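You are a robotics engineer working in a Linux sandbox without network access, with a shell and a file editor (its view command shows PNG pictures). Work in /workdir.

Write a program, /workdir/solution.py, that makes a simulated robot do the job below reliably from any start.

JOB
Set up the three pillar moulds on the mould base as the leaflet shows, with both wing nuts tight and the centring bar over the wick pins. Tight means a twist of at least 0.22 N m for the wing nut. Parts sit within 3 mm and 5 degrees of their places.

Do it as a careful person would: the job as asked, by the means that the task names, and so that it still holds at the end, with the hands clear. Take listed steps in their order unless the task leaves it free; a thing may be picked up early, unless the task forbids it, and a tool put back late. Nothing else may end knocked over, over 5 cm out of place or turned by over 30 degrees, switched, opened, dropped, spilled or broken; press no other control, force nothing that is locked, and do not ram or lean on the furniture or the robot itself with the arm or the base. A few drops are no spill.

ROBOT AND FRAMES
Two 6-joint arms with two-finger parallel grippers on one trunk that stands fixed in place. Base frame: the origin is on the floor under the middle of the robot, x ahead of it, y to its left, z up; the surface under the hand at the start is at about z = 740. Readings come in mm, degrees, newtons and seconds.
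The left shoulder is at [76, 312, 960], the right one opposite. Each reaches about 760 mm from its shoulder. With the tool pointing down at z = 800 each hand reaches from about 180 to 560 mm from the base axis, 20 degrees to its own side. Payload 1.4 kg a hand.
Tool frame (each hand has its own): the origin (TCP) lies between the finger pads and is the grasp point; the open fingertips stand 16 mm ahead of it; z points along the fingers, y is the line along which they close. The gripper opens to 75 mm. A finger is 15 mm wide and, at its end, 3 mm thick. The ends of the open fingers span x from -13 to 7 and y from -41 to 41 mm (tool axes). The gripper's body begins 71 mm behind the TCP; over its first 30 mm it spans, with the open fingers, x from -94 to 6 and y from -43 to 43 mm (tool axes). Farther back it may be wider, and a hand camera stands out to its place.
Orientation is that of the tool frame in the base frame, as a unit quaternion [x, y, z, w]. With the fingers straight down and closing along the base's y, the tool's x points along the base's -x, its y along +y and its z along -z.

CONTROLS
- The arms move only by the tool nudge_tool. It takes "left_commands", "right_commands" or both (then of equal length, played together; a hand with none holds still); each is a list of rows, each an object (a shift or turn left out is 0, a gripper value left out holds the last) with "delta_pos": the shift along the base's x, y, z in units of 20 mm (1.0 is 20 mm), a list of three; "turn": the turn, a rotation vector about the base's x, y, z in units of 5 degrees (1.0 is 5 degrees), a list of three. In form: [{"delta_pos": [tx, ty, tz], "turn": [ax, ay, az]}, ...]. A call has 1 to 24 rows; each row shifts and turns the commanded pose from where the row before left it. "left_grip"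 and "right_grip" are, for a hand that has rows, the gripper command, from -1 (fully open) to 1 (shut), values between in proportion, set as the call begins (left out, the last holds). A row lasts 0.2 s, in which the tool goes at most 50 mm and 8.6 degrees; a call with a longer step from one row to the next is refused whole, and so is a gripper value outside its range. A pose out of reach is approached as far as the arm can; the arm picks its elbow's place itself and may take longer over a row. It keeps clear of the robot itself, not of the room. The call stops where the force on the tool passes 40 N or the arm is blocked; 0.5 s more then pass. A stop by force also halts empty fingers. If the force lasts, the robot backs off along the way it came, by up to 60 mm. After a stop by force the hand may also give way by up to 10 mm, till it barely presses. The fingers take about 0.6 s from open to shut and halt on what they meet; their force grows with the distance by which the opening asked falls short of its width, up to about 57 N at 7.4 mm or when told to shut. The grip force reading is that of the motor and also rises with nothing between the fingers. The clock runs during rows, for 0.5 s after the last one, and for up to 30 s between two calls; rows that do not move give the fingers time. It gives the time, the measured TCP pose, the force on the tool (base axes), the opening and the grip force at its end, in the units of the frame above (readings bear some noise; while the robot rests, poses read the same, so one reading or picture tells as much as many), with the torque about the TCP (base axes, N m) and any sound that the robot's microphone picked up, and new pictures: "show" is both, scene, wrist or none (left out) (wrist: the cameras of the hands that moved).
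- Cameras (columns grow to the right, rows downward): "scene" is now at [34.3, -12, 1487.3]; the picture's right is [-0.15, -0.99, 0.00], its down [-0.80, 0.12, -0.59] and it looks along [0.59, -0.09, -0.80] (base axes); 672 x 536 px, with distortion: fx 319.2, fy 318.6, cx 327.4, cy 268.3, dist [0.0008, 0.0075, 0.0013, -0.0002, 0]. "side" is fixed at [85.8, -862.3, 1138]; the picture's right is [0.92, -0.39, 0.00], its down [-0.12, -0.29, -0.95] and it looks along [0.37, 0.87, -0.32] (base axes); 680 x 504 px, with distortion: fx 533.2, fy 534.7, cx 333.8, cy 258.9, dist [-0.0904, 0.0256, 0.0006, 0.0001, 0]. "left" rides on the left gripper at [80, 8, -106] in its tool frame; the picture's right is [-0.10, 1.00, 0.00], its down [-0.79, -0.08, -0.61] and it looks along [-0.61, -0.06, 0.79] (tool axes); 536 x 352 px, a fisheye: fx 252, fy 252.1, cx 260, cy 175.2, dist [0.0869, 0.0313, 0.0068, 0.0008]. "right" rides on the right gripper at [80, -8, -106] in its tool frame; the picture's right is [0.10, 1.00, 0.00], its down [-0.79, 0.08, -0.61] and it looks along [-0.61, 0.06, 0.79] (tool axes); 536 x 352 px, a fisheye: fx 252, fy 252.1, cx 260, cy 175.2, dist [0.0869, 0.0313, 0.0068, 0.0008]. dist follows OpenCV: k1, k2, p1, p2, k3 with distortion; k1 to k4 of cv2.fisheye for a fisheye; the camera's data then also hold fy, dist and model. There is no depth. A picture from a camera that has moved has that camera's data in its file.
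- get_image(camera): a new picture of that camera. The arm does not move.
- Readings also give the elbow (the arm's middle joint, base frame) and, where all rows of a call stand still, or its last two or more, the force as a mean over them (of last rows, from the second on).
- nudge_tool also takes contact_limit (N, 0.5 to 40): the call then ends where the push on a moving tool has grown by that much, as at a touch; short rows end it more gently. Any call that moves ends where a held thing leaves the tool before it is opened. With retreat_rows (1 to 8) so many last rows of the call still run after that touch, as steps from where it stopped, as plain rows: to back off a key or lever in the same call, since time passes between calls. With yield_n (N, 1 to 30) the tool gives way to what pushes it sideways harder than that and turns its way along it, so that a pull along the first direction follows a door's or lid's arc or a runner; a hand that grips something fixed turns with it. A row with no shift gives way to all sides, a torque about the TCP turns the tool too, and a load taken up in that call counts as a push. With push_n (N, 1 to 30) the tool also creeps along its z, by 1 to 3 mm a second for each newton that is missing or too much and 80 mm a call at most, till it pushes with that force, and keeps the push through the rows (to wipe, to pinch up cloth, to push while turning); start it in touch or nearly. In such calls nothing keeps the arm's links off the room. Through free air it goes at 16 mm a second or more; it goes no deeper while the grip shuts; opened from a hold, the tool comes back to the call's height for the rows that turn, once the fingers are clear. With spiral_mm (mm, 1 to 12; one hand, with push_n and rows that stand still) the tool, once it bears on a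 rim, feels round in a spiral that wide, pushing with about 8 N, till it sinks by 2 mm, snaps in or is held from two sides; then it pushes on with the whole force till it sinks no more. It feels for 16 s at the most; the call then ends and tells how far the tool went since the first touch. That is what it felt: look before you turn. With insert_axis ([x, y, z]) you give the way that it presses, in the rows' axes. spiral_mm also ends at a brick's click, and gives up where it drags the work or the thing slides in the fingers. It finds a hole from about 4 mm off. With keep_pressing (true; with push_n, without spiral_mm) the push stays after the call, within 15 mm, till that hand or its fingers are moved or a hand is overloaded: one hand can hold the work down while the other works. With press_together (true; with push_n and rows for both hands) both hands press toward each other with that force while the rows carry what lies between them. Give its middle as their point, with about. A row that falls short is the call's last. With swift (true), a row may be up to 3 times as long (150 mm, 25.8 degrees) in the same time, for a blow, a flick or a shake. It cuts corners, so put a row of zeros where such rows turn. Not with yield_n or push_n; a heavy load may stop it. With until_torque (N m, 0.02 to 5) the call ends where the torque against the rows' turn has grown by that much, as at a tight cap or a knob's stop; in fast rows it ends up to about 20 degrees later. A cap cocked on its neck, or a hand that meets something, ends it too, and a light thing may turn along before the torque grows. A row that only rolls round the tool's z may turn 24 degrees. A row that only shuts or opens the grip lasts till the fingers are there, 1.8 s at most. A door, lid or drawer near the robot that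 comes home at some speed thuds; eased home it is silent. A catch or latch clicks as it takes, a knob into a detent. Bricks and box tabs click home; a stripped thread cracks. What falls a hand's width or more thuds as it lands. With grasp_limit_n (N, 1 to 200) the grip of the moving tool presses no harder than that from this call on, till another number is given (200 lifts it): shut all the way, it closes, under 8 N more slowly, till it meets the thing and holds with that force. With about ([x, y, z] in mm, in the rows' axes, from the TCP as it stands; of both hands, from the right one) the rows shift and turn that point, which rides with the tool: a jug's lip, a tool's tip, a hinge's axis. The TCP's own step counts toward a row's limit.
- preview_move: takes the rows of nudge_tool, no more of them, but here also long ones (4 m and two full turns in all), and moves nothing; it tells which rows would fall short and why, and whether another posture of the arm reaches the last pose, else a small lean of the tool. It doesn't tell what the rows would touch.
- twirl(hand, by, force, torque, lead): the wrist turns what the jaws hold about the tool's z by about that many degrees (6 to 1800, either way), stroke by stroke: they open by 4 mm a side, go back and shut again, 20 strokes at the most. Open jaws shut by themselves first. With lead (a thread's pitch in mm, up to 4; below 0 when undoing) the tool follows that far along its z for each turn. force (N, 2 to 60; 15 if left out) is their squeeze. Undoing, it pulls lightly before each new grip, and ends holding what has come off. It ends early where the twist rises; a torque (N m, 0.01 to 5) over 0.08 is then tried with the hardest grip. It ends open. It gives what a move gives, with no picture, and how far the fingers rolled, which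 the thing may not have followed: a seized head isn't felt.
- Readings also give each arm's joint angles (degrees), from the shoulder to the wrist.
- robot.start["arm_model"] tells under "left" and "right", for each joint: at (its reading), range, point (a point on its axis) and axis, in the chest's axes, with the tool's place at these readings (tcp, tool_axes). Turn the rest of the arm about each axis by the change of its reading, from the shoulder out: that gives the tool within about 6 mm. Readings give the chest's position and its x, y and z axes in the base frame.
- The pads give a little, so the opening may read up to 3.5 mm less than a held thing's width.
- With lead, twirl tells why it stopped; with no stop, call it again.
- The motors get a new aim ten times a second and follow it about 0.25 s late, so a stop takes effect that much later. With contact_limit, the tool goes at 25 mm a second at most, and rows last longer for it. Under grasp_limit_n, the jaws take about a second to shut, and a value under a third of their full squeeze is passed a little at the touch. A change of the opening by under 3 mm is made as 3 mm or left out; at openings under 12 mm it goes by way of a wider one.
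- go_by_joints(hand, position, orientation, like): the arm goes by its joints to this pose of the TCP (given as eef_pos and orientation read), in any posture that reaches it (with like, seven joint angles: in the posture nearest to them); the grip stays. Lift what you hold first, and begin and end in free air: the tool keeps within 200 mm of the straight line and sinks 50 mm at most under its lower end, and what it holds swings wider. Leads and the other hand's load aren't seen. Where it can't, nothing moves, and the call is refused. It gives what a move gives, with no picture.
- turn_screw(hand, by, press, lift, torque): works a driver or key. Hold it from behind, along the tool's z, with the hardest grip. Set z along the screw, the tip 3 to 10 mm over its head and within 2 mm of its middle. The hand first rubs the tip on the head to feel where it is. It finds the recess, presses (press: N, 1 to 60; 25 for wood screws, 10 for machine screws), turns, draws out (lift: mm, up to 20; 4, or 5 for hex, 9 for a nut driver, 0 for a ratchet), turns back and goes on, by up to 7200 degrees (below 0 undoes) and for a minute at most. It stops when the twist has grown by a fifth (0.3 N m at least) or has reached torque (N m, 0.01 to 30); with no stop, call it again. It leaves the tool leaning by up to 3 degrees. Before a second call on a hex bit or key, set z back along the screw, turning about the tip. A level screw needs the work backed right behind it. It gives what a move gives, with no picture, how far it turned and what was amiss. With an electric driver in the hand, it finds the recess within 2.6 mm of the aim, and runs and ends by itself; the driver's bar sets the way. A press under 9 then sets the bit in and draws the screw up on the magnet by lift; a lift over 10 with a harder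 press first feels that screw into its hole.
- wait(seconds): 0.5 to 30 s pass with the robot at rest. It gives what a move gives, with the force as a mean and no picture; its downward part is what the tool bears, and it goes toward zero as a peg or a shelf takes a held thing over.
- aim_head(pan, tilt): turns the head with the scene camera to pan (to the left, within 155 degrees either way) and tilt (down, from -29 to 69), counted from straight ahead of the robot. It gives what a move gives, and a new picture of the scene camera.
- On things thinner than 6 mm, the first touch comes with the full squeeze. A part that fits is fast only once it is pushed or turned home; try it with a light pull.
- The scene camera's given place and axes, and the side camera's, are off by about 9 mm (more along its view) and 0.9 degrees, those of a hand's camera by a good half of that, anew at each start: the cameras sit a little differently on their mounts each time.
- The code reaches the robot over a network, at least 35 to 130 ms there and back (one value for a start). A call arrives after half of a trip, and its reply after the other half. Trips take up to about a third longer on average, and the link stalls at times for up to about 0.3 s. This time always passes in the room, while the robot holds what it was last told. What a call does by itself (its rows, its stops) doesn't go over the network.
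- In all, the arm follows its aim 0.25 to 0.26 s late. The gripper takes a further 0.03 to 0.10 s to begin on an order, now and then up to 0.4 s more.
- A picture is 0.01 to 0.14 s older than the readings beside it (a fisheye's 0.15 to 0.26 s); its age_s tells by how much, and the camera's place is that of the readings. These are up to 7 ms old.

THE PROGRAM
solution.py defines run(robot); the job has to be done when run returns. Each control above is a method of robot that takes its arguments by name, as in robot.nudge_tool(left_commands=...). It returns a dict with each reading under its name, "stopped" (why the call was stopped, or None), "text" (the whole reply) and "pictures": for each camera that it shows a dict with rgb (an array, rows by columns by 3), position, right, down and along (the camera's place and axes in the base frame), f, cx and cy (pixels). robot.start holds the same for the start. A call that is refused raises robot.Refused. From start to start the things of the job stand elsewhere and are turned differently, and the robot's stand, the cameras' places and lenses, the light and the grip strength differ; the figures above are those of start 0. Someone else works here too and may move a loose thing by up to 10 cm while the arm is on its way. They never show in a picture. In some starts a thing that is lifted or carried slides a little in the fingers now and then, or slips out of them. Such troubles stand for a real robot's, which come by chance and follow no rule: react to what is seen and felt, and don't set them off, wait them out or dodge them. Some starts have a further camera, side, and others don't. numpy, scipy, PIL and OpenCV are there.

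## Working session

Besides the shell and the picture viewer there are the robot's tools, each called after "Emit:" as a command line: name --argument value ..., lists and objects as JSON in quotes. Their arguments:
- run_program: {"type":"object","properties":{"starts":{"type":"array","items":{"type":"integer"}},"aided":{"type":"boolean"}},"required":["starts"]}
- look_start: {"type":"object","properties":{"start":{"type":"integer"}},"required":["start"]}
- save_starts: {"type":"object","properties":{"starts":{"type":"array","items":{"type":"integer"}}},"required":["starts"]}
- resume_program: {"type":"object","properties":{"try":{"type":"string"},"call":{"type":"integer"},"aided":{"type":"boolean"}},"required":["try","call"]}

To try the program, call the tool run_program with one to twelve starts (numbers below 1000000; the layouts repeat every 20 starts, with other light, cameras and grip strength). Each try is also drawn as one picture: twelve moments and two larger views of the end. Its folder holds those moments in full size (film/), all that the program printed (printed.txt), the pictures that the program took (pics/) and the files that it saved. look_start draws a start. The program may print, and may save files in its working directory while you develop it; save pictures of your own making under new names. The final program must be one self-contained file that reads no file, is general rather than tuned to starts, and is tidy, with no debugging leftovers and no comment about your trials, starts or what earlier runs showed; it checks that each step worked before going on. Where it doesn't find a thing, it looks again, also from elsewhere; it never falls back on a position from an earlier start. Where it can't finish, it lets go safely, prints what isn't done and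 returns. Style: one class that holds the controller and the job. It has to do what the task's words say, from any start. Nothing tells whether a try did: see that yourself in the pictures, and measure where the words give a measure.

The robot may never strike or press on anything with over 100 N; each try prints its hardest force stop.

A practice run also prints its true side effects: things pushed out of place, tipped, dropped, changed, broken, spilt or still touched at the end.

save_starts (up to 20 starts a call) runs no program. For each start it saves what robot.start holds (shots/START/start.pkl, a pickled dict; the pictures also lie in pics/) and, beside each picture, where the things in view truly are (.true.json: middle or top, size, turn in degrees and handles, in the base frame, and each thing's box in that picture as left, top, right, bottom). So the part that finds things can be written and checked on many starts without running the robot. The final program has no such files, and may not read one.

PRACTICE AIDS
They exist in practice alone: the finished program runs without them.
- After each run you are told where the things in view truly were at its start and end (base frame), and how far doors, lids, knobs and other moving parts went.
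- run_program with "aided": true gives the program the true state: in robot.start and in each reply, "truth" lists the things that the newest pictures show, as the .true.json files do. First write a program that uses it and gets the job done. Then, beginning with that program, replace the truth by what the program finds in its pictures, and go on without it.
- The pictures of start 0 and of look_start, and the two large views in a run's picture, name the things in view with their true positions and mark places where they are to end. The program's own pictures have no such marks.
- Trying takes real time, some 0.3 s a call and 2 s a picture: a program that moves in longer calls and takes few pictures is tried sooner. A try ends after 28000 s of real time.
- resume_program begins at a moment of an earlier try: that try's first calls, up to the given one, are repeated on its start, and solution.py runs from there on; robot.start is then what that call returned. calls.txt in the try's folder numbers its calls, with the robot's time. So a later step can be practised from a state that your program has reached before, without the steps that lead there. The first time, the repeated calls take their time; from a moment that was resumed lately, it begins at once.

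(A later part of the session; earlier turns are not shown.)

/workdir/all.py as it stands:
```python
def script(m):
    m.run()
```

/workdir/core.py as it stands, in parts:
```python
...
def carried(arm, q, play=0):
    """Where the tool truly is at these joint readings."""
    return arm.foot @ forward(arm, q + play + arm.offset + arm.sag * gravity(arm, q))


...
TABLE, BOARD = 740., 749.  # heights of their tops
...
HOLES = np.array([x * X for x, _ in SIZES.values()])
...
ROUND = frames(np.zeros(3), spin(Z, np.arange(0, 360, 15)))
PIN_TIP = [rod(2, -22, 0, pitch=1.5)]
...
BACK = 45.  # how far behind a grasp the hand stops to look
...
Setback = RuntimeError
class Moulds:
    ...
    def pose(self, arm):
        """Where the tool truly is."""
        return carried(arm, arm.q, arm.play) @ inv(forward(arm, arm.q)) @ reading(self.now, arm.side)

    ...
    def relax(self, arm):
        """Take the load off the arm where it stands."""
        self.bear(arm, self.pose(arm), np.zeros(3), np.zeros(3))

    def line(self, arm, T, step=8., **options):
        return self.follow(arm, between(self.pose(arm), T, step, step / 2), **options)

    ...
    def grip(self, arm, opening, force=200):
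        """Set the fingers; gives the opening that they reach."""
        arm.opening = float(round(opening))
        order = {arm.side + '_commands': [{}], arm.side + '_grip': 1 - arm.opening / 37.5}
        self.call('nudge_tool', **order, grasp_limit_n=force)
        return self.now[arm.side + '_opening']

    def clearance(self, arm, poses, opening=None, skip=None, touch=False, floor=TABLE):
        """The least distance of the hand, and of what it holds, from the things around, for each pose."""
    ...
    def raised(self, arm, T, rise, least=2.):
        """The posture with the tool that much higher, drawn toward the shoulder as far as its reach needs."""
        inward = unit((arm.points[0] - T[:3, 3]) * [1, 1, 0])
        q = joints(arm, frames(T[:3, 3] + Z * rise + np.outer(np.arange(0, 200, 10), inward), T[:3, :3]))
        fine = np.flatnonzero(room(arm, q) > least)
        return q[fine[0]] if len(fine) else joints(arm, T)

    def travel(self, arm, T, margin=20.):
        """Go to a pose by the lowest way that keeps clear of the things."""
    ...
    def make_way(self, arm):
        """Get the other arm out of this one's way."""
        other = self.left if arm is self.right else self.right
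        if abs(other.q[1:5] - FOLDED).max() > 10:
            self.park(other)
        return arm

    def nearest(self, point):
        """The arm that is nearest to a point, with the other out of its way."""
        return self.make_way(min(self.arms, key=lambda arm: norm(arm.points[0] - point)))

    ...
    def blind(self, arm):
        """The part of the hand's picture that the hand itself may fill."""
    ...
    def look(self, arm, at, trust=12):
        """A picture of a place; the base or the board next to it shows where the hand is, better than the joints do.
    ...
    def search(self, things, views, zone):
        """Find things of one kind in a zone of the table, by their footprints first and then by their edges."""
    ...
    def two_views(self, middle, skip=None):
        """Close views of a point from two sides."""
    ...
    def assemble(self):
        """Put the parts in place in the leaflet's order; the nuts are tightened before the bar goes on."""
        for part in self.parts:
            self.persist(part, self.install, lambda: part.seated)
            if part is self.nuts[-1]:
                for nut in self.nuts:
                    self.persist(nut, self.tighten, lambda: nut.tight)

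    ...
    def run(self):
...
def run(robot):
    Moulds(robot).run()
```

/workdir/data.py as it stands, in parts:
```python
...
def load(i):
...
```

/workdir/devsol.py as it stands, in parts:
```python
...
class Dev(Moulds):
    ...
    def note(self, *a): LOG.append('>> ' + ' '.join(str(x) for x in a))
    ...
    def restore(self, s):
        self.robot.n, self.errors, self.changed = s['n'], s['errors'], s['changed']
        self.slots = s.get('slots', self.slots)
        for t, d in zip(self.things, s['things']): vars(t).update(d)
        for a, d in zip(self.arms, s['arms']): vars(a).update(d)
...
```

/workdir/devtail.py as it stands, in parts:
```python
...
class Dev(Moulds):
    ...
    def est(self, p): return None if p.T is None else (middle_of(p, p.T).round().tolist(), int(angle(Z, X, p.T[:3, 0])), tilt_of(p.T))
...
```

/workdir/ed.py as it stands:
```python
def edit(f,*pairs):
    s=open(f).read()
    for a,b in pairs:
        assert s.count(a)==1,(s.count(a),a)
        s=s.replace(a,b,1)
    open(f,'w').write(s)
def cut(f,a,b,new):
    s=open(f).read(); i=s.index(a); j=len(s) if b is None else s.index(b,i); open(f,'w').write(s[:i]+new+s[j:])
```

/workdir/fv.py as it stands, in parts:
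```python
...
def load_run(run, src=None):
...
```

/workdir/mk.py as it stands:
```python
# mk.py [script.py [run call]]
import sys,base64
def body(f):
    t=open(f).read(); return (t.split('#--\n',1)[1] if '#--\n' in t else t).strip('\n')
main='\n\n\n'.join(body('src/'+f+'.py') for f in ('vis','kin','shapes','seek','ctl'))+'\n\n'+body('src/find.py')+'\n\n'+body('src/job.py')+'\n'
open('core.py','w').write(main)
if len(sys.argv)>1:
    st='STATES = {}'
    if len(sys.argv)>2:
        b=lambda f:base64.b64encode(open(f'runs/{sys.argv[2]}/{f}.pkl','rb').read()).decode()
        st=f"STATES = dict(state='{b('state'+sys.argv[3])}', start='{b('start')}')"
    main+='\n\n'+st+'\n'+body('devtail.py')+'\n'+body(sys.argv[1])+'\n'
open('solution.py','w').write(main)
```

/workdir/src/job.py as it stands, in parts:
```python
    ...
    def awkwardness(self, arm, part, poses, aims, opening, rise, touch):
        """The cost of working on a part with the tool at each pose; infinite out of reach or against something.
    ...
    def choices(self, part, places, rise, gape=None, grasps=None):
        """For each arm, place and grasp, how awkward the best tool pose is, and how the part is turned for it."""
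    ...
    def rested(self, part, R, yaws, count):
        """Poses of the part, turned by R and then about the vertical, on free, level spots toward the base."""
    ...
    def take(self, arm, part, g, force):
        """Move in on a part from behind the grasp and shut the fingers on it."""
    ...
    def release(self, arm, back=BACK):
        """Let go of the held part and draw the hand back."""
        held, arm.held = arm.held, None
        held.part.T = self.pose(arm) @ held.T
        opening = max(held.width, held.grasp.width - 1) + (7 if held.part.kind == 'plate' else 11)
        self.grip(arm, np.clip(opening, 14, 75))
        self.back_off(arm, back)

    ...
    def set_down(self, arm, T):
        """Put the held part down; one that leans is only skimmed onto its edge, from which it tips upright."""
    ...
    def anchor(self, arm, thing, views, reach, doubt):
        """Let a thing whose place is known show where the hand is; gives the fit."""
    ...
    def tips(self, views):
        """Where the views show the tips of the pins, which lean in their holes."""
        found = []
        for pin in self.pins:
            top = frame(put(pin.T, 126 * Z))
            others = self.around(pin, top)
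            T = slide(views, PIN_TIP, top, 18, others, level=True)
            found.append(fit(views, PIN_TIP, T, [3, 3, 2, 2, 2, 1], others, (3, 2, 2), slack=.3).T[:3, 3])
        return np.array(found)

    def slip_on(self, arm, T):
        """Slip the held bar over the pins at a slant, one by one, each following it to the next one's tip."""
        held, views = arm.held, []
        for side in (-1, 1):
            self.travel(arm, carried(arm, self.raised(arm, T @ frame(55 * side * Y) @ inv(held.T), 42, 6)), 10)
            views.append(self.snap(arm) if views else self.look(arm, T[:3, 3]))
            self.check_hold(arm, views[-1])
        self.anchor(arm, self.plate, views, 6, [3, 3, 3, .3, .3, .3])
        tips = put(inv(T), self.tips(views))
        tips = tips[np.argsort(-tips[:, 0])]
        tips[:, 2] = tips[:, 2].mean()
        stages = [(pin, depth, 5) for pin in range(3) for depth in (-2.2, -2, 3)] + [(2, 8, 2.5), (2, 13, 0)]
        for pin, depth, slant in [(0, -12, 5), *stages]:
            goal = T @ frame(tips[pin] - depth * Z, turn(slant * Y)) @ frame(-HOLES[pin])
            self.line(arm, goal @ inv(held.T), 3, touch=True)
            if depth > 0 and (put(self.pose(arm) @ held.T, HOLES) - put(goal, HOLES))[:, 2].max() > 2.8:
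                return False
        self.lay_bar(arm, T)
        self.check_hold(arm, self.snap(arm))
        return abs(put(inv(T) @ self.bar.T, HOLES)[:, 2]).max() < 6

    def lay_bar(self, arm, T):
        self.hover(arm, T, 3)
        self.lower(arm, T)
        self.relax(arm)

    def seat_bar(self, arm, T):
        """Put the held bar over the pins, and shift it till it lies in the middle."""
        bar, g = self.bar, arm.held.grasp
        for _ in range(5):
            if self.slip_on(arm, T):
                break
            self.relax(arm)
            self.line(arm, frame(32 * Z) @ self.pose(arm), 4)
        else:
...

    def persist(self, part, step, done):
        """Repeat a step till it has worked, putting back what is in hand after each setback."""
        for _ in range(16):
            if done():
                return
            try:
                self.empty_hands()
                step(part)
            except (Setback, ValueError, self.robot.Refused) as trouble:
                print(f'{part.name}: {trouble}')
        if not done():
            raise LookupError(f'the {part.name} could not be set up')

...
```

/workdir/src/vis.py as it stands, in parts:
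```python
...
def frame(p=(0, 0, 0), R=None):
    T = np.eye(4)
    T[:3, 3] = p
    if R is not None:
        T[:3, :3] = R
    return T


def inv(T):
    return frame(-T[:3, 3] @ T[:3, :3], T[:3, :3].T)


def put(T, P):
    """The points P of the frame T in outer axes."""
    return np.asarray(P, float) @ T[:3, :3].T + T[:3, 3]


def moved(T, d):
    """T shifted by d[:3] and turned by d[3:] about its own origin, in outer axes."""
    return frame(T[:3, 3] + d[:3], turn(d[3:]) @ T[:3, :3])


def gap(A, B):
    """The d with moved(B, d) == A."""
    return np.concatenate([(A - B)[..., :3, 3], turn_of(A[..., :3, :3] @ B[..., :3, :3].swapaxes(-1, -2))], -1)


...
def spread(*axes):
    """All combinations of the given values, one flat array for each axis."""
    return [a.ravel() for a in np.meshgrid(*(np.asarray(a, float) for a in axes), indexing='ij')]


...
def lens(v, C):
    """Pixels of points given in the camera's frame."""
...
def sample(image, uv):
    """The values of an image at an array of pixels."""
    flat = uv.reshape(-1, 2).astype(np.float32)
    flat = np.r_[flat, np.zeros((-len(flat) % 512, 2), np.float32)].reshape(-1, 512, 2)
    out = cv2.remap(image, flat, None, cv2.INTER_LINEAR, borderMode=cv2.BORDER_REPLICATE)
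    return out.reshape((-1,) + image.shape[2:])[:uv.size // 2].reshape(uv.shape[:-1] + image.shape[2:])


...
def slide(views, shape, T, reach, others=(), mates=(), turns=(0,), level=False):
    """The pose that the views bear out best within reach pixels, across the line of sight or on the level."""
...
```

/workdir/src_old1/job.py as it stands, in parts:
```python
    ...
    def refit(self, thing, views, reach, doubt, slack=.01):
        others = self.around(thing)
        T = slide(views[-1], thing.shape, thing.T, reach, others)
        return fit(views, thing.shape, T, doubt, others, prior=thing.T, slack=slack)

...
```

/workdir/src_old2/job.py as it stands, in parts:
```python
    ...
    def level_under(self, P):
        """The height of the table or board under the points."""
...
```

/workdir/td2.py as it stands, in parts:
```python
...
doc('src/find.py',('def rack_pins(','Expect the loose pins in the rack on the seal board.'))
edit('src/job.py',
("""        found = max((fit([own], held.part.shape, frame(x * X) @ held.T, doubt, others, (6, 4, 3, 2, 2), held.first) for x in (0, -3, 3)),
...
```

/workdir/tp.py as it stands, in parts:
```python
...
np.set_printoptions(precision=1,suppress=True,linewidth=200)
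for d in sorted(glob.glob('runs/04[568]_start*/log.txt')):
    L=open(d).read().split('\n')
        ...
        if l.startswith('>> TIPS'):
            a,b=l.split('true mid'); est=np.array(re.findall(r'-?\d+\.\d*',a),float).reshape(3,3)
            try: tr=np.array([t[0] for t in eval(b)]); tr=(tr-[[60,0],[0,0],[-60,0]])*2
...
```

```bash
cd /workdir; for r in 040_start6 040_start16 036_start10; do echo "=== $r"; cat runs/$r/printed.txt | cut -c1-200 | head -20; grep -n -A22 -m1 "SETBACK.*\(pin\|seal\|bar\) it slipped" runs/$r/log.txt | grep ">>" | cut -c1-170 | head -8;  awk '/SETBACK.*(pin|seal|bar) it slipped/{f=1} f && /^>> +(found|INSPECT|PLAN|SEAT|SETBACK|SURVEY)/{print; n++} n>18{exit}' runs/$r/log.txt | cut -c1-170; done
```

```text
=== 040_start6
medium wick pin: it slipped out of the fingers
medium wick pin: the fingers did not close on it
medium wick pin: things are not where they were
medium wick pin: no grasp is in reach
medium wick pin: no grasp is in reach
medium wick pin: no grasp is in reach
medium wick pin: no grasp is in reach
medium wick pin: no grasp is in reach
medium wick pin: no grasp is in reach
medium wick pin: no grasp is in reach
medium wick pin: no grasp is in reach
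medium wick pin: no grasp is in reach
medium wick pin: no grasp is in reach
medium wick pin: no grasp is in reach
medium wick pin: no grasp is in reach
medium wick pin: no grasp is in reach
Cannot go on: the medium wick pin could not be set up
Not done: medium wick pin not in place, small wick pin not in place, large tube not in place, medium tube not in place, small tube not in place, clamp plate not in place, wing nut not in place, wing n
calls 565 real 1523 cpu 181
687:>> SETBACK medium wick pin it slipped out of the fingers call 349
688->> SURVEY False ['medium wick pin']
695->> MOVED seal board [-11.2   0.    0.    0.    0.    3.2] [([506.0, 209.0, 755.0], -79.0)]
>> SETBACK medium wick pin it slipped out of the fingers call 349
>> SURVEY False ['medium wick pin']
>>   found medium wick pin ([478.0, -344.0, 751.0], 91, 90) ([506.0, -26.0, 808.0], -147.0, 1)
>>   found small wick pin ([602.0, 160.0, 814.0], 11, 0) ([610.0, 155.0, 814.0], -82.0, 3)
>>   found large tube None ([162.0, 268.0, 961.0], 2.0, 52)
>>   found medium tube ([491.0, 304.0, 789.0], 3, 1) ([497.0, 303.0, 789.0], 94.0, 0)
>>   found small tube ([518.0, 155.0, 788.0], 2, 1) ([523.0, 154.0, 789.0], 17.0, 0)
>>   found clamp plate ([490.0, -368.0, 760.0], 0, 0) ([494.0, -367.0, 761.0], 1.0, 0)
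>>   found wing nut ([363.0, -250.0, 752.0], 15, 140) ([367.0, -249.0, 754.0], -165.0, 137)
>>   found wing nut ([372.0, -304.0, 753.0], 117, 120) ([377.0, -303.0, 755.0], -64.0, 116)
>>   found centring bar ([477.0, -492.0, 749.0], 33, 4) ([480.0, -490.0, 751.0], 34.0, 6)
>> INSPECT medium wick pin ([476.0, -338.0, 757.0], 95, 86) ([506.0, -26.0, 808.0], -147.0, 1)
>> PLAN medium wick pin right cost 72.8 final False grasp rough4/14 [ 413.3 -344.2  752. ] [ 423.4 -190.8  742. ] tilts 34 5 86
>> SETBACK medium wick pin the fingers did not close on it call 399
>> INSPECT medium wick pin ([488.0, -366.0, 760.0], 80, 90) ([506.0, -26.0, 808.0], -147.0, 1)
>> SETBACK medium wick pin things are not where they were call 405
>> SURVEY False ['large tube', 'clamp plate']
>>   found medium wick pin None ([506.0, -26.0, 808.0], -147.0, 1)
>>   found small wick pin ([602.0, 160.0, 814.0], 11, 0) ([610.0, 155.0, 814.0], -82.0, 3)
=== 040_start16
small seal: it slipped out of the fingers
Cannot go on: the small seal is nowhere to be seen
Not done: small seal not in place, large wick pin not in place, medium wick pin not in place, small wick pin not in place, large tube not in place, medium tube not in place, small tube not in place, c
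calls 500 real 1170 cpu 194
625:>> SETBACK small seal it slipped out of the fingers call 319
626->> SURVEY False ['small seal']
>> SETBACK small seal it slipped out of the fingers call 319
>> SURVEY False ['small seal']
>>   found small seal None ([364.0, -91.0, 765.0], -16.0, 0)
>>   found large wick pin ([502.0, 326.0, 814.0], 0, 0) ([501.0, 324.0, 814.0], -90.0, 1)
>>   found medium wick pin ([502.0, 257.0, 814.0], 0, 0) ([501.0, 254.0, 814.0], -90.0, 1)
>>   found small wick pin ([502.0, 187.0, 814.0], 0, 0) ([500.0, 185.0, 814.0], -90.0, 1)
>>   found large tube ([606.0, 315.0, 764.0], 84, 90) ([605.0, 313.0, 765.0], 85.0, 90)
>>   found medium tube ([408.0, 195.0, 788.0], -1, 1) ([407.0, 193.0, 789.0], -15.0, 0)
>>   found small tube ([459.0, 408.0, 756.0], 2, 89) ([458.0, 410.0, 757.0], -177.0, 90)
>>   found clamp plate ([411.0, -321.0, 761.0], 0, 0) ([410.0, -321.0, 761.0], 0.0, 0)
>>   found wing nut ([492.0, -243.0, 753.0], 63, 122) ([491.0, -243.0, 755.0], 65.0, 116)
>>   found wing nut ([483.0, -174.0, 748.0], -123, 121) ([483.0, -175.0, 750.0], -131.0, 119)
>>   found centring bar ([347.0, -446.0, 745.0], 24, 2) ([346.0, -445.0, 746.0], 25.0, 0)
>> SURVEY True ['small seal']
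>>   found small seal None ([364.0, -91.0, 765.0], -16.0, 0)
>>   found large wick pin ([502.0, 326.0, 814.0], 0, 0) ([501.0, 324.0, 814.0], -90.0, 1)
>>   found medium wick pin ([502.0, 257.0, 814.0], 0, 0) ([501.0, 254.0, 814.0], -90.0, 1)
>>   found small wick pin ([502.0, 187.0, 814.0], 0, 0) ([500.0, 185.0, 814.0], -90.0, 1)
>>   found large tube ([606.0, 315.0, 763.0], 84, 90) ([605.0, 313.0, 765.0], 85.0, 90)
=== 036_start10
small seal: it is not where it was
small seal: things are not where they were
large wick pin: things are not where they were
medium tube: it slipped out of the fingers
clamp plate: it does not sit in its place
centring bar: it slipped out of the fingers
The moulds are set up.
calls 1589 real 3567
2704:>> SETBACK centring bar it slipped out of the fingers call 1498
2705->> SURVEY False ['centring bar']
>> SETBACK centring bar it slipped out of the fingers call 1498
>> SURVEY False ['centring bar']
>>   found centring bar ([432.0, -603.0, 745.0], 153, 3) ([446.0, -601.0, 746.0], 153.0, 0)
>> INSPECT centring bar ([432.0, -602.0, 746.0], 153, 0) ([446.0, -601.0, 746.0], 153.0, 0)
>> PLAN centring bar right cost 5.6 final True grasp 2 [ 431.8 -601.9  739.8] [ 463.  -156.7  848.8] tilts 15 15 0
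>> SEAT bar True [   0.6    0.7    0.1   -0.2    0.2 -179.7] (array([  0.9,  -0.3, 115. ]), 0.0, 0)
```

```bash
cd /workdir; grep -n -B3 "^>> TIPS" runs/048_start214/log.txt | cut -c1-150; python - <<'E'
import re,subprocess
L=open('runs/048_start214/log.txt').read().split('\n')
ids=[re.search(r'fit#(\d+)',l).group(1) for l in L if ' tip pic' in l]
print(ids)
print(subprocess.run(['python','fv.py','048_start214','2','640',ids[0]+'w',ids[3]+'w'],capture_output=True,text=True))
E
```

```text
2183-   fit#1382 tip pic[1124, 1127] score 0.43 seen 84 d [-1.8  1.5 -0.4  0.1  0.2 -0. ]
2184-   fit#1383 tip pic[1124, 1127] score 0.60 seen 130 d [ 0.5 -0.3 -2.4 -1.3  0.2 -0. ]
2185-   fit#1384 tip pic[1124, 1127] score 0.49 seen 149 d [ 0.4 -0.   0.3  0.8  0.3 -0. ]
2186:>> TIPS [-20.    5.   -0.4] [-1.8  3.9 -2.4] [ 2.8 -5.8  0.3] true mid [([62.8, -0.7], 3), ([-1.0, 1.7], 2), ([-58.5, -2.6], 3)]
--
2221-   fit#1395 tip pic[1139, 1142] score 0.23 seen 58 d [-0.3 -0.7  0.3 -0.1  0.2  0. ]
2222-   fit#1396 tip pic[1139, 1142] score 0.60 seen 127 d [-0.2  0.  -1.9 -0.8  0.3 -0. ]
2223-   fit#1397 tip pic[1139, 1142] score 0.54 seen 144 d [ 0.2  0.1 -2.5  1.3 -0.4 -0. ]
2224:>> TIPS [-10.3 -16.8   0.3] [ 4.   3.7 -1.9] [ 2.5 -5.7 -2.5] true mid [([62.8, -0.7], 4), ([1.7, 1.0], 3), ([-58.5, -2.6], 3)]
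--
2622-   fit#1575 tip pic[1325, 1328] score 0.68 seen 57 d [ 0.1 -0.2  0.1 -0.9  0.2 -0. ]
2623-   fit#1576 tip pic[1325, 1328] score 0.61 seen 141 d [-0.2 -0.3  0.1  1.  -1.1 -0. ]
2624-   fit#1577 tip pic[1325, 1328] score 0.49 seen 180 d [0.6 0.1 0.8 0.1 0.7 0. ]
2625:>> TIPS [2.3 7.8 0.1] [-0.2 -4.5  0.1] [ 0.9 -0.4  0.8] true mid [([60.3, 3.6], 4), ([0.1, -2.2], 2), ([-60.0, -0.0], 0)]
['1382', '1383', '1384', '1395', '1396', '1397', '1575', '1576', '1577']
CompletedProcess(args=['python', 'fv.py', '048_start214', '2', '640', '1382w', '1395w'], returncode=0, stdout='', stderr='')
```

View /workdir/v/a.png

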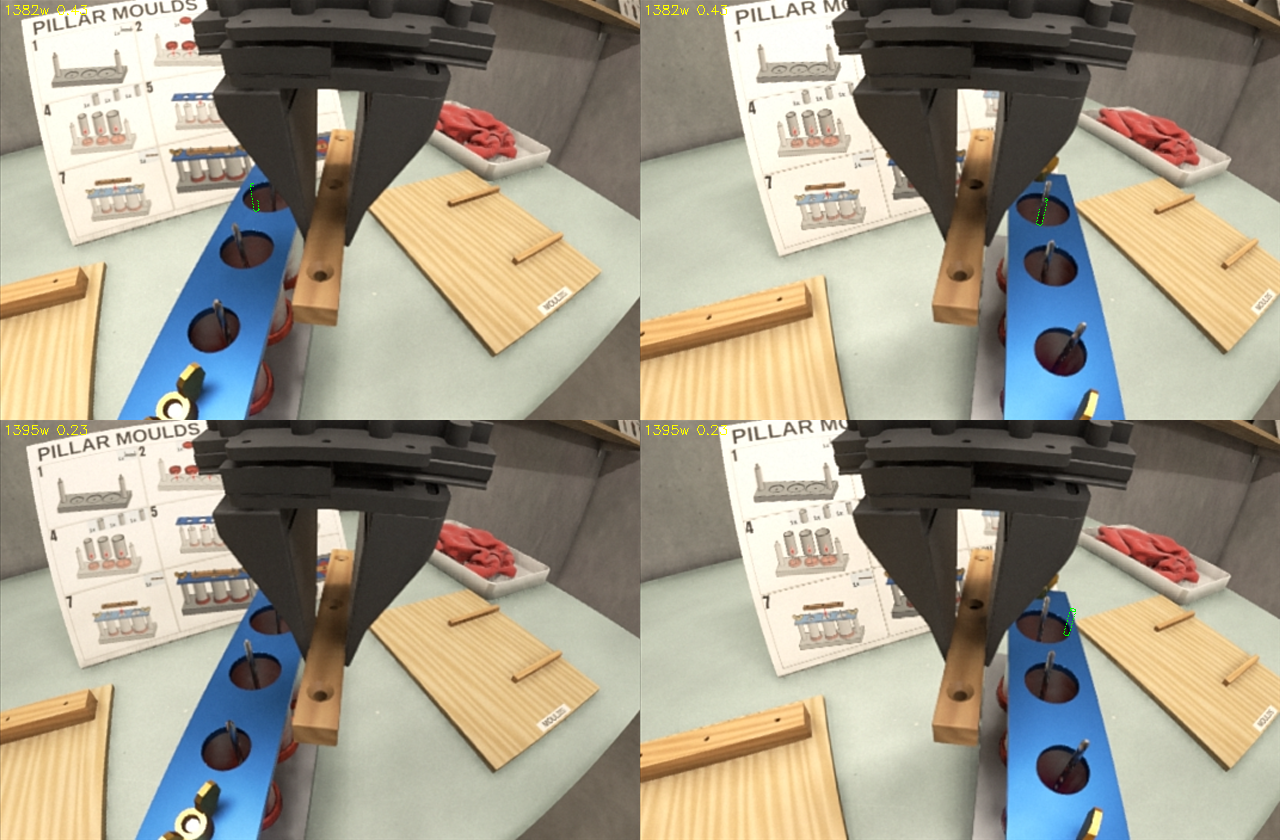

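```bash
cd /workdir; rm -rf src_old12; cp -r src src_old12; python - <<'E'
from ed import *
f='src/job.py'
edit(f,
("""            T = slide(views, PIN_TIP, top, 18, others, level=True)
""","""            reach = 10 * views[-1].f[0] / norm((top - views[-1].T)[:3, 3])
            T = slide(views, PIN_TIP, top, reach, others, level=True)
"""),
("""    def slip_on(self, arm, T):
""","""    def lookout(self, arm, T, side):
        \"\"\"A pose with the held bar beside its place, in which the camera sees the pins' tips past the fingers.\"\"\"
        shifts = np.column_stack(spread(range(-45, 46, 15), [55 * side, 70 * side], [0]))
        poses = carried(arm, np.array([self.raised(arm, T @ frame(s) @ inv(arm.held.T), 42, 6) for s in shifts]))
        tips = np.array([put(inv(pose @ arm.mount) @ T, HOLES + 23 * Z) for pose in poses])
        margins = cv2.distanceTransform(np.pad(1 - self.blind(arm)[1:-1, 1:-1], 1), cv2.DIST_L2, 3)
        worth = np.minimum(sample(margins, lens(arm.view, tips)).min(1), 15) - norm(shifts, axis=1) / 10
        return poses[np.argmax(worth + np.minimum(self.clearance(arm, poses), 12) * 3)]

    def slip_on(self, arm, T):
"""),
("""            self.travel(arm, carried(arm, self.raised(arm, T @ frame(55 * side * Y) @ inv(held.T), 42, 6)), 10)
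""","""            self.travel(arm, self.lookout(arm, T, side), 10)
"""),
)
cut(f,"    def seat_bar(self, arm, T):","    def persist(",'''    def see_bar(self, T):
        """See how the bar lies on the plate; gives how far its holes are from their places."""
        bar, arm = self.bar, self.nearest(T[:3, 3])
        views = self.two_views(T[:3, 3], bar)
        for v in views:
            self.anchor(arm, self.plate, [v], 4, [2, 2, 2, .3, .3, .3])
        bar.T = T
        found, flat = (self.refit(bar, views, 12, [4, 4, loose, loose, loose, 3], .3) for loose in (3, .2))
        if flat.score < max(.4, found.score - .1):
            bar.T = found.T
            raise Setback('it does not lie flat')
        bar.T = flat.T
        return norm(put(inv(T) @ bar.T, HOLES) - HOLES, axis=1).max()

    def seat_bar(self, arm, T):
        """Put the held bar over the pins and shift it to the middle, aiming past that if it keeps falling short."""
        bar, g, aim = self.bar, arm.held.grasp, T
        for _ in range(5):
            if self.slip_on(arm, T):
                break
            self.relax(arm)
            self.line(arm, frame(32 * Z) @ self.pose(arm), 4)
        else:
            raise Setback('it does not go over the pins')
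        self.release(arm)
        for shifts in range(7):
            bar.seated = self.see_bar(T) < 1.6 + .2 * shifts
            if bar.seated:
                return
            if shifts:
                aim = moved(aim, np.clip(gap(T, bar.T), -2.5, 2.5) * [.6, .6, 0, 0, 0, .6])
            self.grip(self.make_way(arm), g.width + g.gape)
            self.travel(arm, bar.T @ g.T @ frame(-BACK * Z))
            self.anchor(arm, bar, [self.look(arm, T[:3, 3])], 6, [2, 2, 2, .3, .3, 1])
            self.take(arm, bar, g, bar.force)
            self.lay_bar(arm, aim)
            self.release(arm)
        raise Setback('it does not sit in its place')

    # The job

    def refuge(self, arm):
        """Where to put the held part down: where it came from, or on a free spot if that was on the base."""
        held, part = arm.held, arm.held.part
        if part.kind == 'pin' or self.level_under(held.origin[None, :3, 3])[0] < BOARD + 10:
            return held.origin
        spots = self.rested(part, held.origin[:3, :3], 12, 8)
        if not len(spots):
            return held.origin
        arm.held = None
        cost, poses = (each[self.arms.index(arm), :, 0] for each in self.choices(part, spots, 30, grasps=[held.grasp]))
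        arm.held = held
        return poses[cost.argmin()] if cost.min() < np.inf else held.origin

    def empty_hands(self):
        for arm in self.arms:
            if arm.held:
                self.set_down(arm, self.refuge(arm))

''')
E
grep -n "class Bag\|^Bag\|def sample" -A8 src/vis.py | head -50; grep -n "arms.index" src/*.py
```

```text
234:def sample(image, uv):
235-    """The values of an image at an array of pixels."""
236-    flat = uv.reshape(-1, 2).astype(np.float32)
237-    flat = np.r_[flat, np.zeros((-len(flat) % 512, 2), np.float32)].reshape(-1, 512, 2)
238-    out = cv2.remap(image, flat, None, cv2.INTER_LINEAR, borderMode=cv2.BORDER_REPLICATE)
239-    return out.reshape((-1,) + image.shape[2:])[:uv.size // 2].reshape(uv.shape[:-1] + image.shape[2:])
240-
241-
242-def edges_seen(v, shape, T, bodies):
src/job.py:522:        cost, poses = (each[self.arms.index(arm), :, 0] for each in self.choices(part, spots, 30, grasps=[held.grasp]))
```

```bash
cd /workdir; python - <<'E'
from ed import *
f='src/job.py'
cut(f,"    def refuge(self, arm):","    def empty_hands(",'''    def refuge(self, arm):
        """Where to put the held part down: where it came from, or on a free spot if that was on the base."""
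        held, part, g = arm.held, arm.held.part, arm.held.grasp
        if part.kind == 'pin' or self.level_under(held.origin[None, :3, 3])[0] < BOARD + 10:
            return held.origin
        spots, arm.held = np.r_[[held.origin], self.rested(part, held.origin[:3, :3], 12, 8)], None
        cost = self.awkwardness(arm, part, spots @ inv(held.T), spots[:, :3, 3], g.width + g.gape, 30, g.touch)
        arm.held, cost[0] = held, 1e3
        return spots[cost.argmin()]

''')
E
python mk.py all.py; cat > tt.py <<'E'
# offline test of tips() and lookout() on logged runs
import sys,glob,re,pickle,numpy as np
sys.path.insert(0,'src')
from fv import load_run
np.set_printoptions(precision=1,suppress=True,linewidth=200)
for d in sorted(glob.glob('runs/04[568]_start*/log.txt')):
    L=open(d).read().split('\n'); run=d[5:-8]
    at=[i for i,l in enumerate(L) if l.startswith('>> TIPS')]
    if not at: continue
    S,m,F,view=load_run(run,'solution.py')
    mark=[l for l in L[:at[0]] if l.startswith('== MARK')]
    if not mark: continue
    m.robot=S.Bag(n=0); st=pickle.load(open(f"runs/{run}/state{mark[-1].split('call ')[1].split()[0]}.pkl",'rb'))
    S.Dev.restore(m,st)
    for i in at:
        a,b=L[i].split('true mid'); est=np.array(re.findall(r'-?\d+\.\d*',a),float).reshape(3,3)
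        try: tr=np.array([t[0] for t in eval(b)]); tr=(tr-[[60,0],[0,0],[-60,0]])*2
        except Exception: continue
        f=F[int(re.search(r'fit#(\d+)',L[i-1]).group(1))]; vs=[]
        for j,(n,side,T) in enumerate(f['views']):
            v=view(n,side,T); v.free=np.unpackbits(f['free'][j]).reshape(v.free.shape); vs.append(v)
        m.bar.T=next((T for k,T in f['others'] if k=='centring bar'),None)
        new=S.put(S.inv(m.base.T),m.tips(vs))-[[x,0,131] for x in (60,0,-60)]
        print(run,'old',np.linalg.norm(est[:,:2]-tr,axis=1),'new',np.linalg.norm(new[:,:2]-tr,axis=1),flush=True)
E
python tt.py
```

```text
045_start1 old [0.6 1.2 1.1] new [0.5 1.3 2.3]
045_start14 old [0.8 1.1 1.2] new [0.9 1.2 1.2]
045_start18 old [1.  0.8 3.5] new [4.6 0.8 1.8]
045_start18 old [1.  1.5 2.3] new [1.  1.4 3.4]
045_start4 old [2.  1.7 3. ] new [1.4 1.8 3. ]
045_start4 old [3.6 2.8 3.1] new [3.9 2.4 3. ]
045_start4 old [3.5 2.7 2.8] new [3.4 2.7 2.7]
045_start4 old [2.9 2.3 3.1] new [3.1 2.2 3.1]
045_start8 old [0.9 0.9 2.7] new [0.9 0.9 5.4]
046_start103 old [3.2 1.3 0.5] new [3.2 1.3 0.5]
046_start103 old [3.2 1.7 1.2] new [3.2 1.8 1.2]
046_start105 old [1.2 1.1 1.3] new [1.2 1.5 1.3]
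046_start107 old [0.  1.  1.3] new [0.2 1.1 0.9]
046_start110 old [2.  2.8 1.2] new [1.9 2.8 1.3]
046_start110 old [ 0.7  1.7 10.1] new [0.6 1.5 7.7]
046_start110 old [2.5 1.9 1.6] new [2.7 1.8 1.6]
046_start110 old [0.9 1.3 2.1] new [0.8 1.3 1. ]
046_start111 old [3.5 2.  1.4] new [3.5 2.  1.4]
046_start112 old [2.3 2.3 1.8] new [2.3 2.3 1.8]
046_start112 old [3.7 2.7 1.9] new [3.7 2.8 1.9]
046_start112 old [2.8 1.6 1.8] new [2.7 1.7 1.9]
046_start13 old [1.7 5.1 1.9] new [0.8 5.1 3.1]
046_start16 old [2.3 1.6 0.2] new [2.3 1.6 0.1]
046_start17 old [1.1 1.7 1.3] new [1.  1.7 1.2]
046_start2 old [1. 1. 1.] new [1.6 1.  1. ]
046_start6 old [2.8 1.2 1.7] new [2.7 1.1 1.7]
048_start214 old [26.4  0.5  0.6] new [19.5  0.6  0.6]
048_start214 old [22.1  1.8  0.7] new [19.1  2.   0.7]
048_start214 old [1.8 0.4 1. ] new [0.2 0.4 1. ]
048_start218 old [1.3 0.8 2.2] new [0.7 0.8 2.5]
```

```bash
cd /workdir; cat > rf.py <<'E'
def script(m):
    m.assemble()
    m.note('SECOND ROUND'); m.bar.seated = False
    real, left = m.slip_on, [1]
    def failing(arm, T):
        if left:
            left.pop(); m.travel(arm, m.lookout(arm, T, 1), 10); raise Setback('it does not go over the pins')
        return real(arm, T)
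    m.slip_on = failing
    m.run()
E
python mk.py rf.py 048_start214 1105
```

```text
(no output)
```

Emit:
resume_program --try "048_start214" --call 1105 --aided true

```text
start 214: the program ran to its end; ended at 2155 s after 193 calls; force stops 0; side effects: none; picture: runs/049_start214/film.png
truly, at the start (base frame, mm): mould base middle [395.0, -113.0, 798.0], turned -30.0 degrees; small seal middle [289.0, 155.0, 755.0], turned 45.0 degrees; wick pin middle [501.0, 224.0, 814.0], turned -90.0 degrees; small mould tube middle [464.0, 62.0, 789.0], turned -163.0 degrees; medium seal middle [276.0, 79.0, 754.0], turned -66.0 degrees; wick pin middle [501.0, 154.0, 814.0], turned -90.0 degrees; medium mould tube middle [601.0, 177.0, 761.0], turned 94.0 degrees; large seal middle [334.0, 258.0, 755.0], turned 98.0 degrees; wick pin middle [501.0, 85.0, 814.0], turned -90.0 degrees; large mould tube middle [408.0, 157.0, 789.0], turned 44.0 degrees; clamp plate middle [410.0, -421.0, 761.0], turned 0.0 degrees; centring bar middle [364.0, -527.0, 752.0], turned -143.0 degrees; wing nut middle [493.0, -313.0, 755.0], turned -87.0 degrees; wing nut middle [356.0, -306.0, 755.0], turned -152.0 degrees; black bag middle [140.0, 766.0, 949.0], its own corners [[8.0, 570.0, 948.0], [271.0, 570.0, 951.0], [271.0, 970.0, 948.0], [8.0, 970.0, 948.0]], 100% lying open; clamp board middle [410.0, -395.0, 749.0], turned -90.0 degrees
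truly, at the end (base frame, mm): mould base middle [395.0, -113.0, 798.0], turned -30.0 degrees; small seal middle [344.0, -83.0, 765.0], turned 54.0 degrees; wick pin middle [343.0, -83.0, 808.0], turned 178.0 degrees; small mould tube middle [344.0, -84.0, 803.0], turned 159.0 degrees; medium seal middle [395.0, -113.0, 765.0], turned 25.0 degrees; wick pin middle [394.0, -113.0, 808.0], turned -167.0 degrees; medium mould tube middle [395.0, -113.0, 803.0], turned 163.0 degrees; large seal middle [447.0, -144.0, 765.0], turned -24.0 degrees; wick pin middle [446.0, -143.0, 808.0], turned -69.0 degrees; large mould tube middle [446.0, -144.0, 803.0], turned -43.0 degrees; clamp plate middle [394.0, -113.0, 846.0], turned -30.0 degrees; centring bar middle [394.0, -113.0, 855.0], turned 149.0 degrees; wing nut middle [486.0, -167.0, 859.0], turned 89.0 degrees; wing nut middle [303.0, -60.0, 859.0], turned 128.0 degrees; seal board middle [410.0, 155.0, 755.0], turned -90.0 degrees; clamp board middle [410.0, -397.0, 749.0], turned -90.0 degrees
centring bar: it does not go over the pins
The moulds are set up.
calls 1298 real 647 cpu 16
```

```bash
cd /workdir; grep -E "^>> (SLIP|  is|SEAT|lower|SETBACK|PLAN|TIPS|SECOND|INSPECT)| tip pic" runs/049_start214/log.txt | cut -c1-170; python - <<'E'
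import re,subprocess
L=open('runs/049_start214/log.txt').read().split('\n')
ids=[re.search(r'fit#(\d+)',l).group(1) for l in L if ' tip pic' in l]
print(ids)
print(subprocess.run(['python','fv.py','049_start214','2','560',ids[0]+'w',ids[-1]+'w'],capture_output=True,text=True))
E
```

```text
>> INSPECT centring bar ([367.0, -528.0, 753.0], 36, 6) ([363.0, -528.0, 752.0], -144.0, 7)
>> PLAN centring bar right cost 4.6 final True grasp 2 [ 366.9 -527.1  746.9] [ 399.9 -113.4  848.5] tilts 19 15 0
   fit#89 tip pic[1124, 1127] score 0.63 seen 118 d [ 1.1 -0.8 -1.8  1.  -0.1 -0. ]
   fit#90 tip pic[1124, 1127] score 0.55 seen 141 d [ 0.2  0.5 -0.3 -1.7  0.2  0. ]
   fit#91 tip pic[1124, 1127] score 0.56 seen 157 d [ 0.3  0.5 -1.2  0.3 -0.8  0. ]
>> TIPS [ 6.  -1.3 -1.8] [-1.8  4.2 -0.3] [ 2.6 -4.8 -1.2] true mid [([62.8, -0.7], 3), ([-1.0, 1.7], 2), ([-58.5, -2.6], 3)]
>> SLIP False [ 2.   5.6 21.9  2.6  3.9  0. ] [0.5, -0.8, -0.7]
>>   is (array([ -1.6,   4.8, 138. ]), 179.0, 5)
   fit#102 tip pic[1140, 1143] score 0.63 seen 118 d [ 1.1 -0.2 -2.3 -0.6  0.1 -0. ]
   fit#103 tip pic[1140, 1143] score 0.50 seen 137 d [ 0.1  0.3 -0.1 -1.1  0.  -0. ]
   fit#104 tip pic[1140, 1143] score 0.59 seen 152 d [-0.1  0.4 -1.1 -0.5 -0.5  0. ]
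>> TIPS [ 0.7  2.4 -2.3] [-1.7  3.9 -0.1] [ 2.4 -5.1 -1.1] true mid [([60.0, 0.0], 1), ([-1.0, 1.7], 2), ([-58.5, -2.6], 3)]
>> lower [-0.4  0.1 -1.   0.1 -0.1  0. ] [1.2, 1.8, 6.3]
>> SLIP True [-0.9  0.4  0.1 -0.   0.2  0.2] [0.9, 0.1, 0.2]
>>   is (array([ -1.7,  -1. , 115. ]), 180.0, 0)
>> SEAT bar True [-0.6 -0.5  0.1  0.2 -0.  -0.2] (array([ -1.7,  -1. , 115. ]), 180.0, 0)
>> SECOND ROUND
>> INSPECT centring bar ([399.0, -113.0, 855.0], -30, 0) ([393.0, -113.0, 855.0], 150.0, 0)
>> PLAN centring bar left cost 5.3 final True grasp 8 [ 398.6 -113.4  848.6] [ 399.9 -113.4  848.5] tilts 30 30 0
>> SEAT bar False [-1.2 -0.8  0.5 -0.3  0.  -0.2] (array([ -0.8,  57.3, 157. ]), 180.0, 1)
>> SETBACK centring bar it does not go over the pins call 1194
>> lower [ 2.2 -0.6  0.8 -0.4 -0.5  0.2] [-2.7, 0.9, 8.0]
>> INSPECT centring bar ([388.0, 116.0, 755.0], -30, 1) ([380.0, 116.0, 755.0], 150.0, 0)
>> PLAN centring bar left cost 7.8 final True grasp 3 [388.3 115.6 749.2] [ 399.9 -113.4  848.5] tilts 29 30 0
   fit#293 tip pic[1226, 1229] score 0.62 seen 129 d [ 0.3 -0.5  0.3 -0.2 -0.1  0. ]
   fit#294 tip pic[1226, 1229] score 0.66 seen 161 d [ 0.4 -0.5 -2.   0.1 -1.   0. ]
   fit#295 tip pic[1226, 1229] score 0.59 seen 159 d [ 0.2 -0.5 -2.3 -0.1  0.6 -0. ]
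>> TIPS [-3.3  0.7  0.3] [-3.1 -0.6 -2. ] [ 1.  -0.5 -2.3] true mid [([59.2, -0.5], 1), ([-0.9, -0.5], 1), ([-60.0, -0.0], 0)]
>> SLIP False [ 1.3 -2.  12.9 -0.5 -0.2 -0.1] [0.5, -1.3, -0.1]
>>   is (array([ -0.4,  -1.4, 129. ]), 179.0, 2)
   fit#306 tip pic[1247, 1250] score 0.65 seen 118 d [-0.3  0.  -0.   0.1 -0.4  0. ]
   fit#307 tip pic[1247, 1250] score 0.57 seen 150 d [ 0.4 -0.3  0.3  0.6 -0.6 -0. ]
   fit#308 tip pic[1247, 1250] score 0.47 seen 189 d [-0.4  0.2  1.2  1.  -0.   0. ]
>> TIPS [-1.4  0.2 -0. ] [-3.8 -0.6  0.3] [0.3 0.4 1.2] true mid [([60.5, -0.8], 0), ([-1.7, -1.0], 2), ([-60.0, -0.0], 0)]
>> SLIP False [-0.2 -1.1 28.6  2.3  4.1 -0.3] [-0.7, -0.6, 0.0]
>>   is (array([ -2.1,  -2.4, 145. ]), 179.0, 5)
   fit#319 tip pic[1260, 1263] score 0.70 seen 116 d [ 1.1 -0.8 -1.6  0.2 -0.2 -0. ]
   fit#320 tip pic[1260, 1263] score 0.58 seen 147 d [ 0.3 -0.3 -0.2  0.6 -0.6  0. ]
   fit#321 tip pic[1260, 1263] score 0.53 seen 187 d [-0.3  0.   0.7  0.5  0.2  0. ]
>> TIPS [ 0.   0.2 -1.6] [-2.6 -0.9 -0.2] [0.3 0.4 0.7] true mid [([60.5, -0.8], 0), ([-1.7, -1.0], 2), ([-60.0, -0.0], 0)]
>> lower [ 0.8 -0.6 -0.4 -0.3 -0.2 -0.1] [1.6, -0.9, 4.1]
>> SLIP True [ 0.3 -0.7 -0.2  0.3 -0.4 -0.2] [-0.6, 0.5, -0.4]
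>>   is (array([ -0.9,  -0.5, 115. ]), 179.0, 1)
>> SEAT bar True [-0.  -0.  -0.   0.1 -0.  -0.3] (array([ -0.9,  -0.5, 115. ]), 179.0, 0)
['89', '90', '91', '102', '103', '104', '293', '294', '295', '306', '307', '308', '319', '320', '321']
CompletedProcess(args=['python', 'fv.py', '049_start214', '2', '560', '89w', '321w'], returncode=0, stdout='', stderr='')
```

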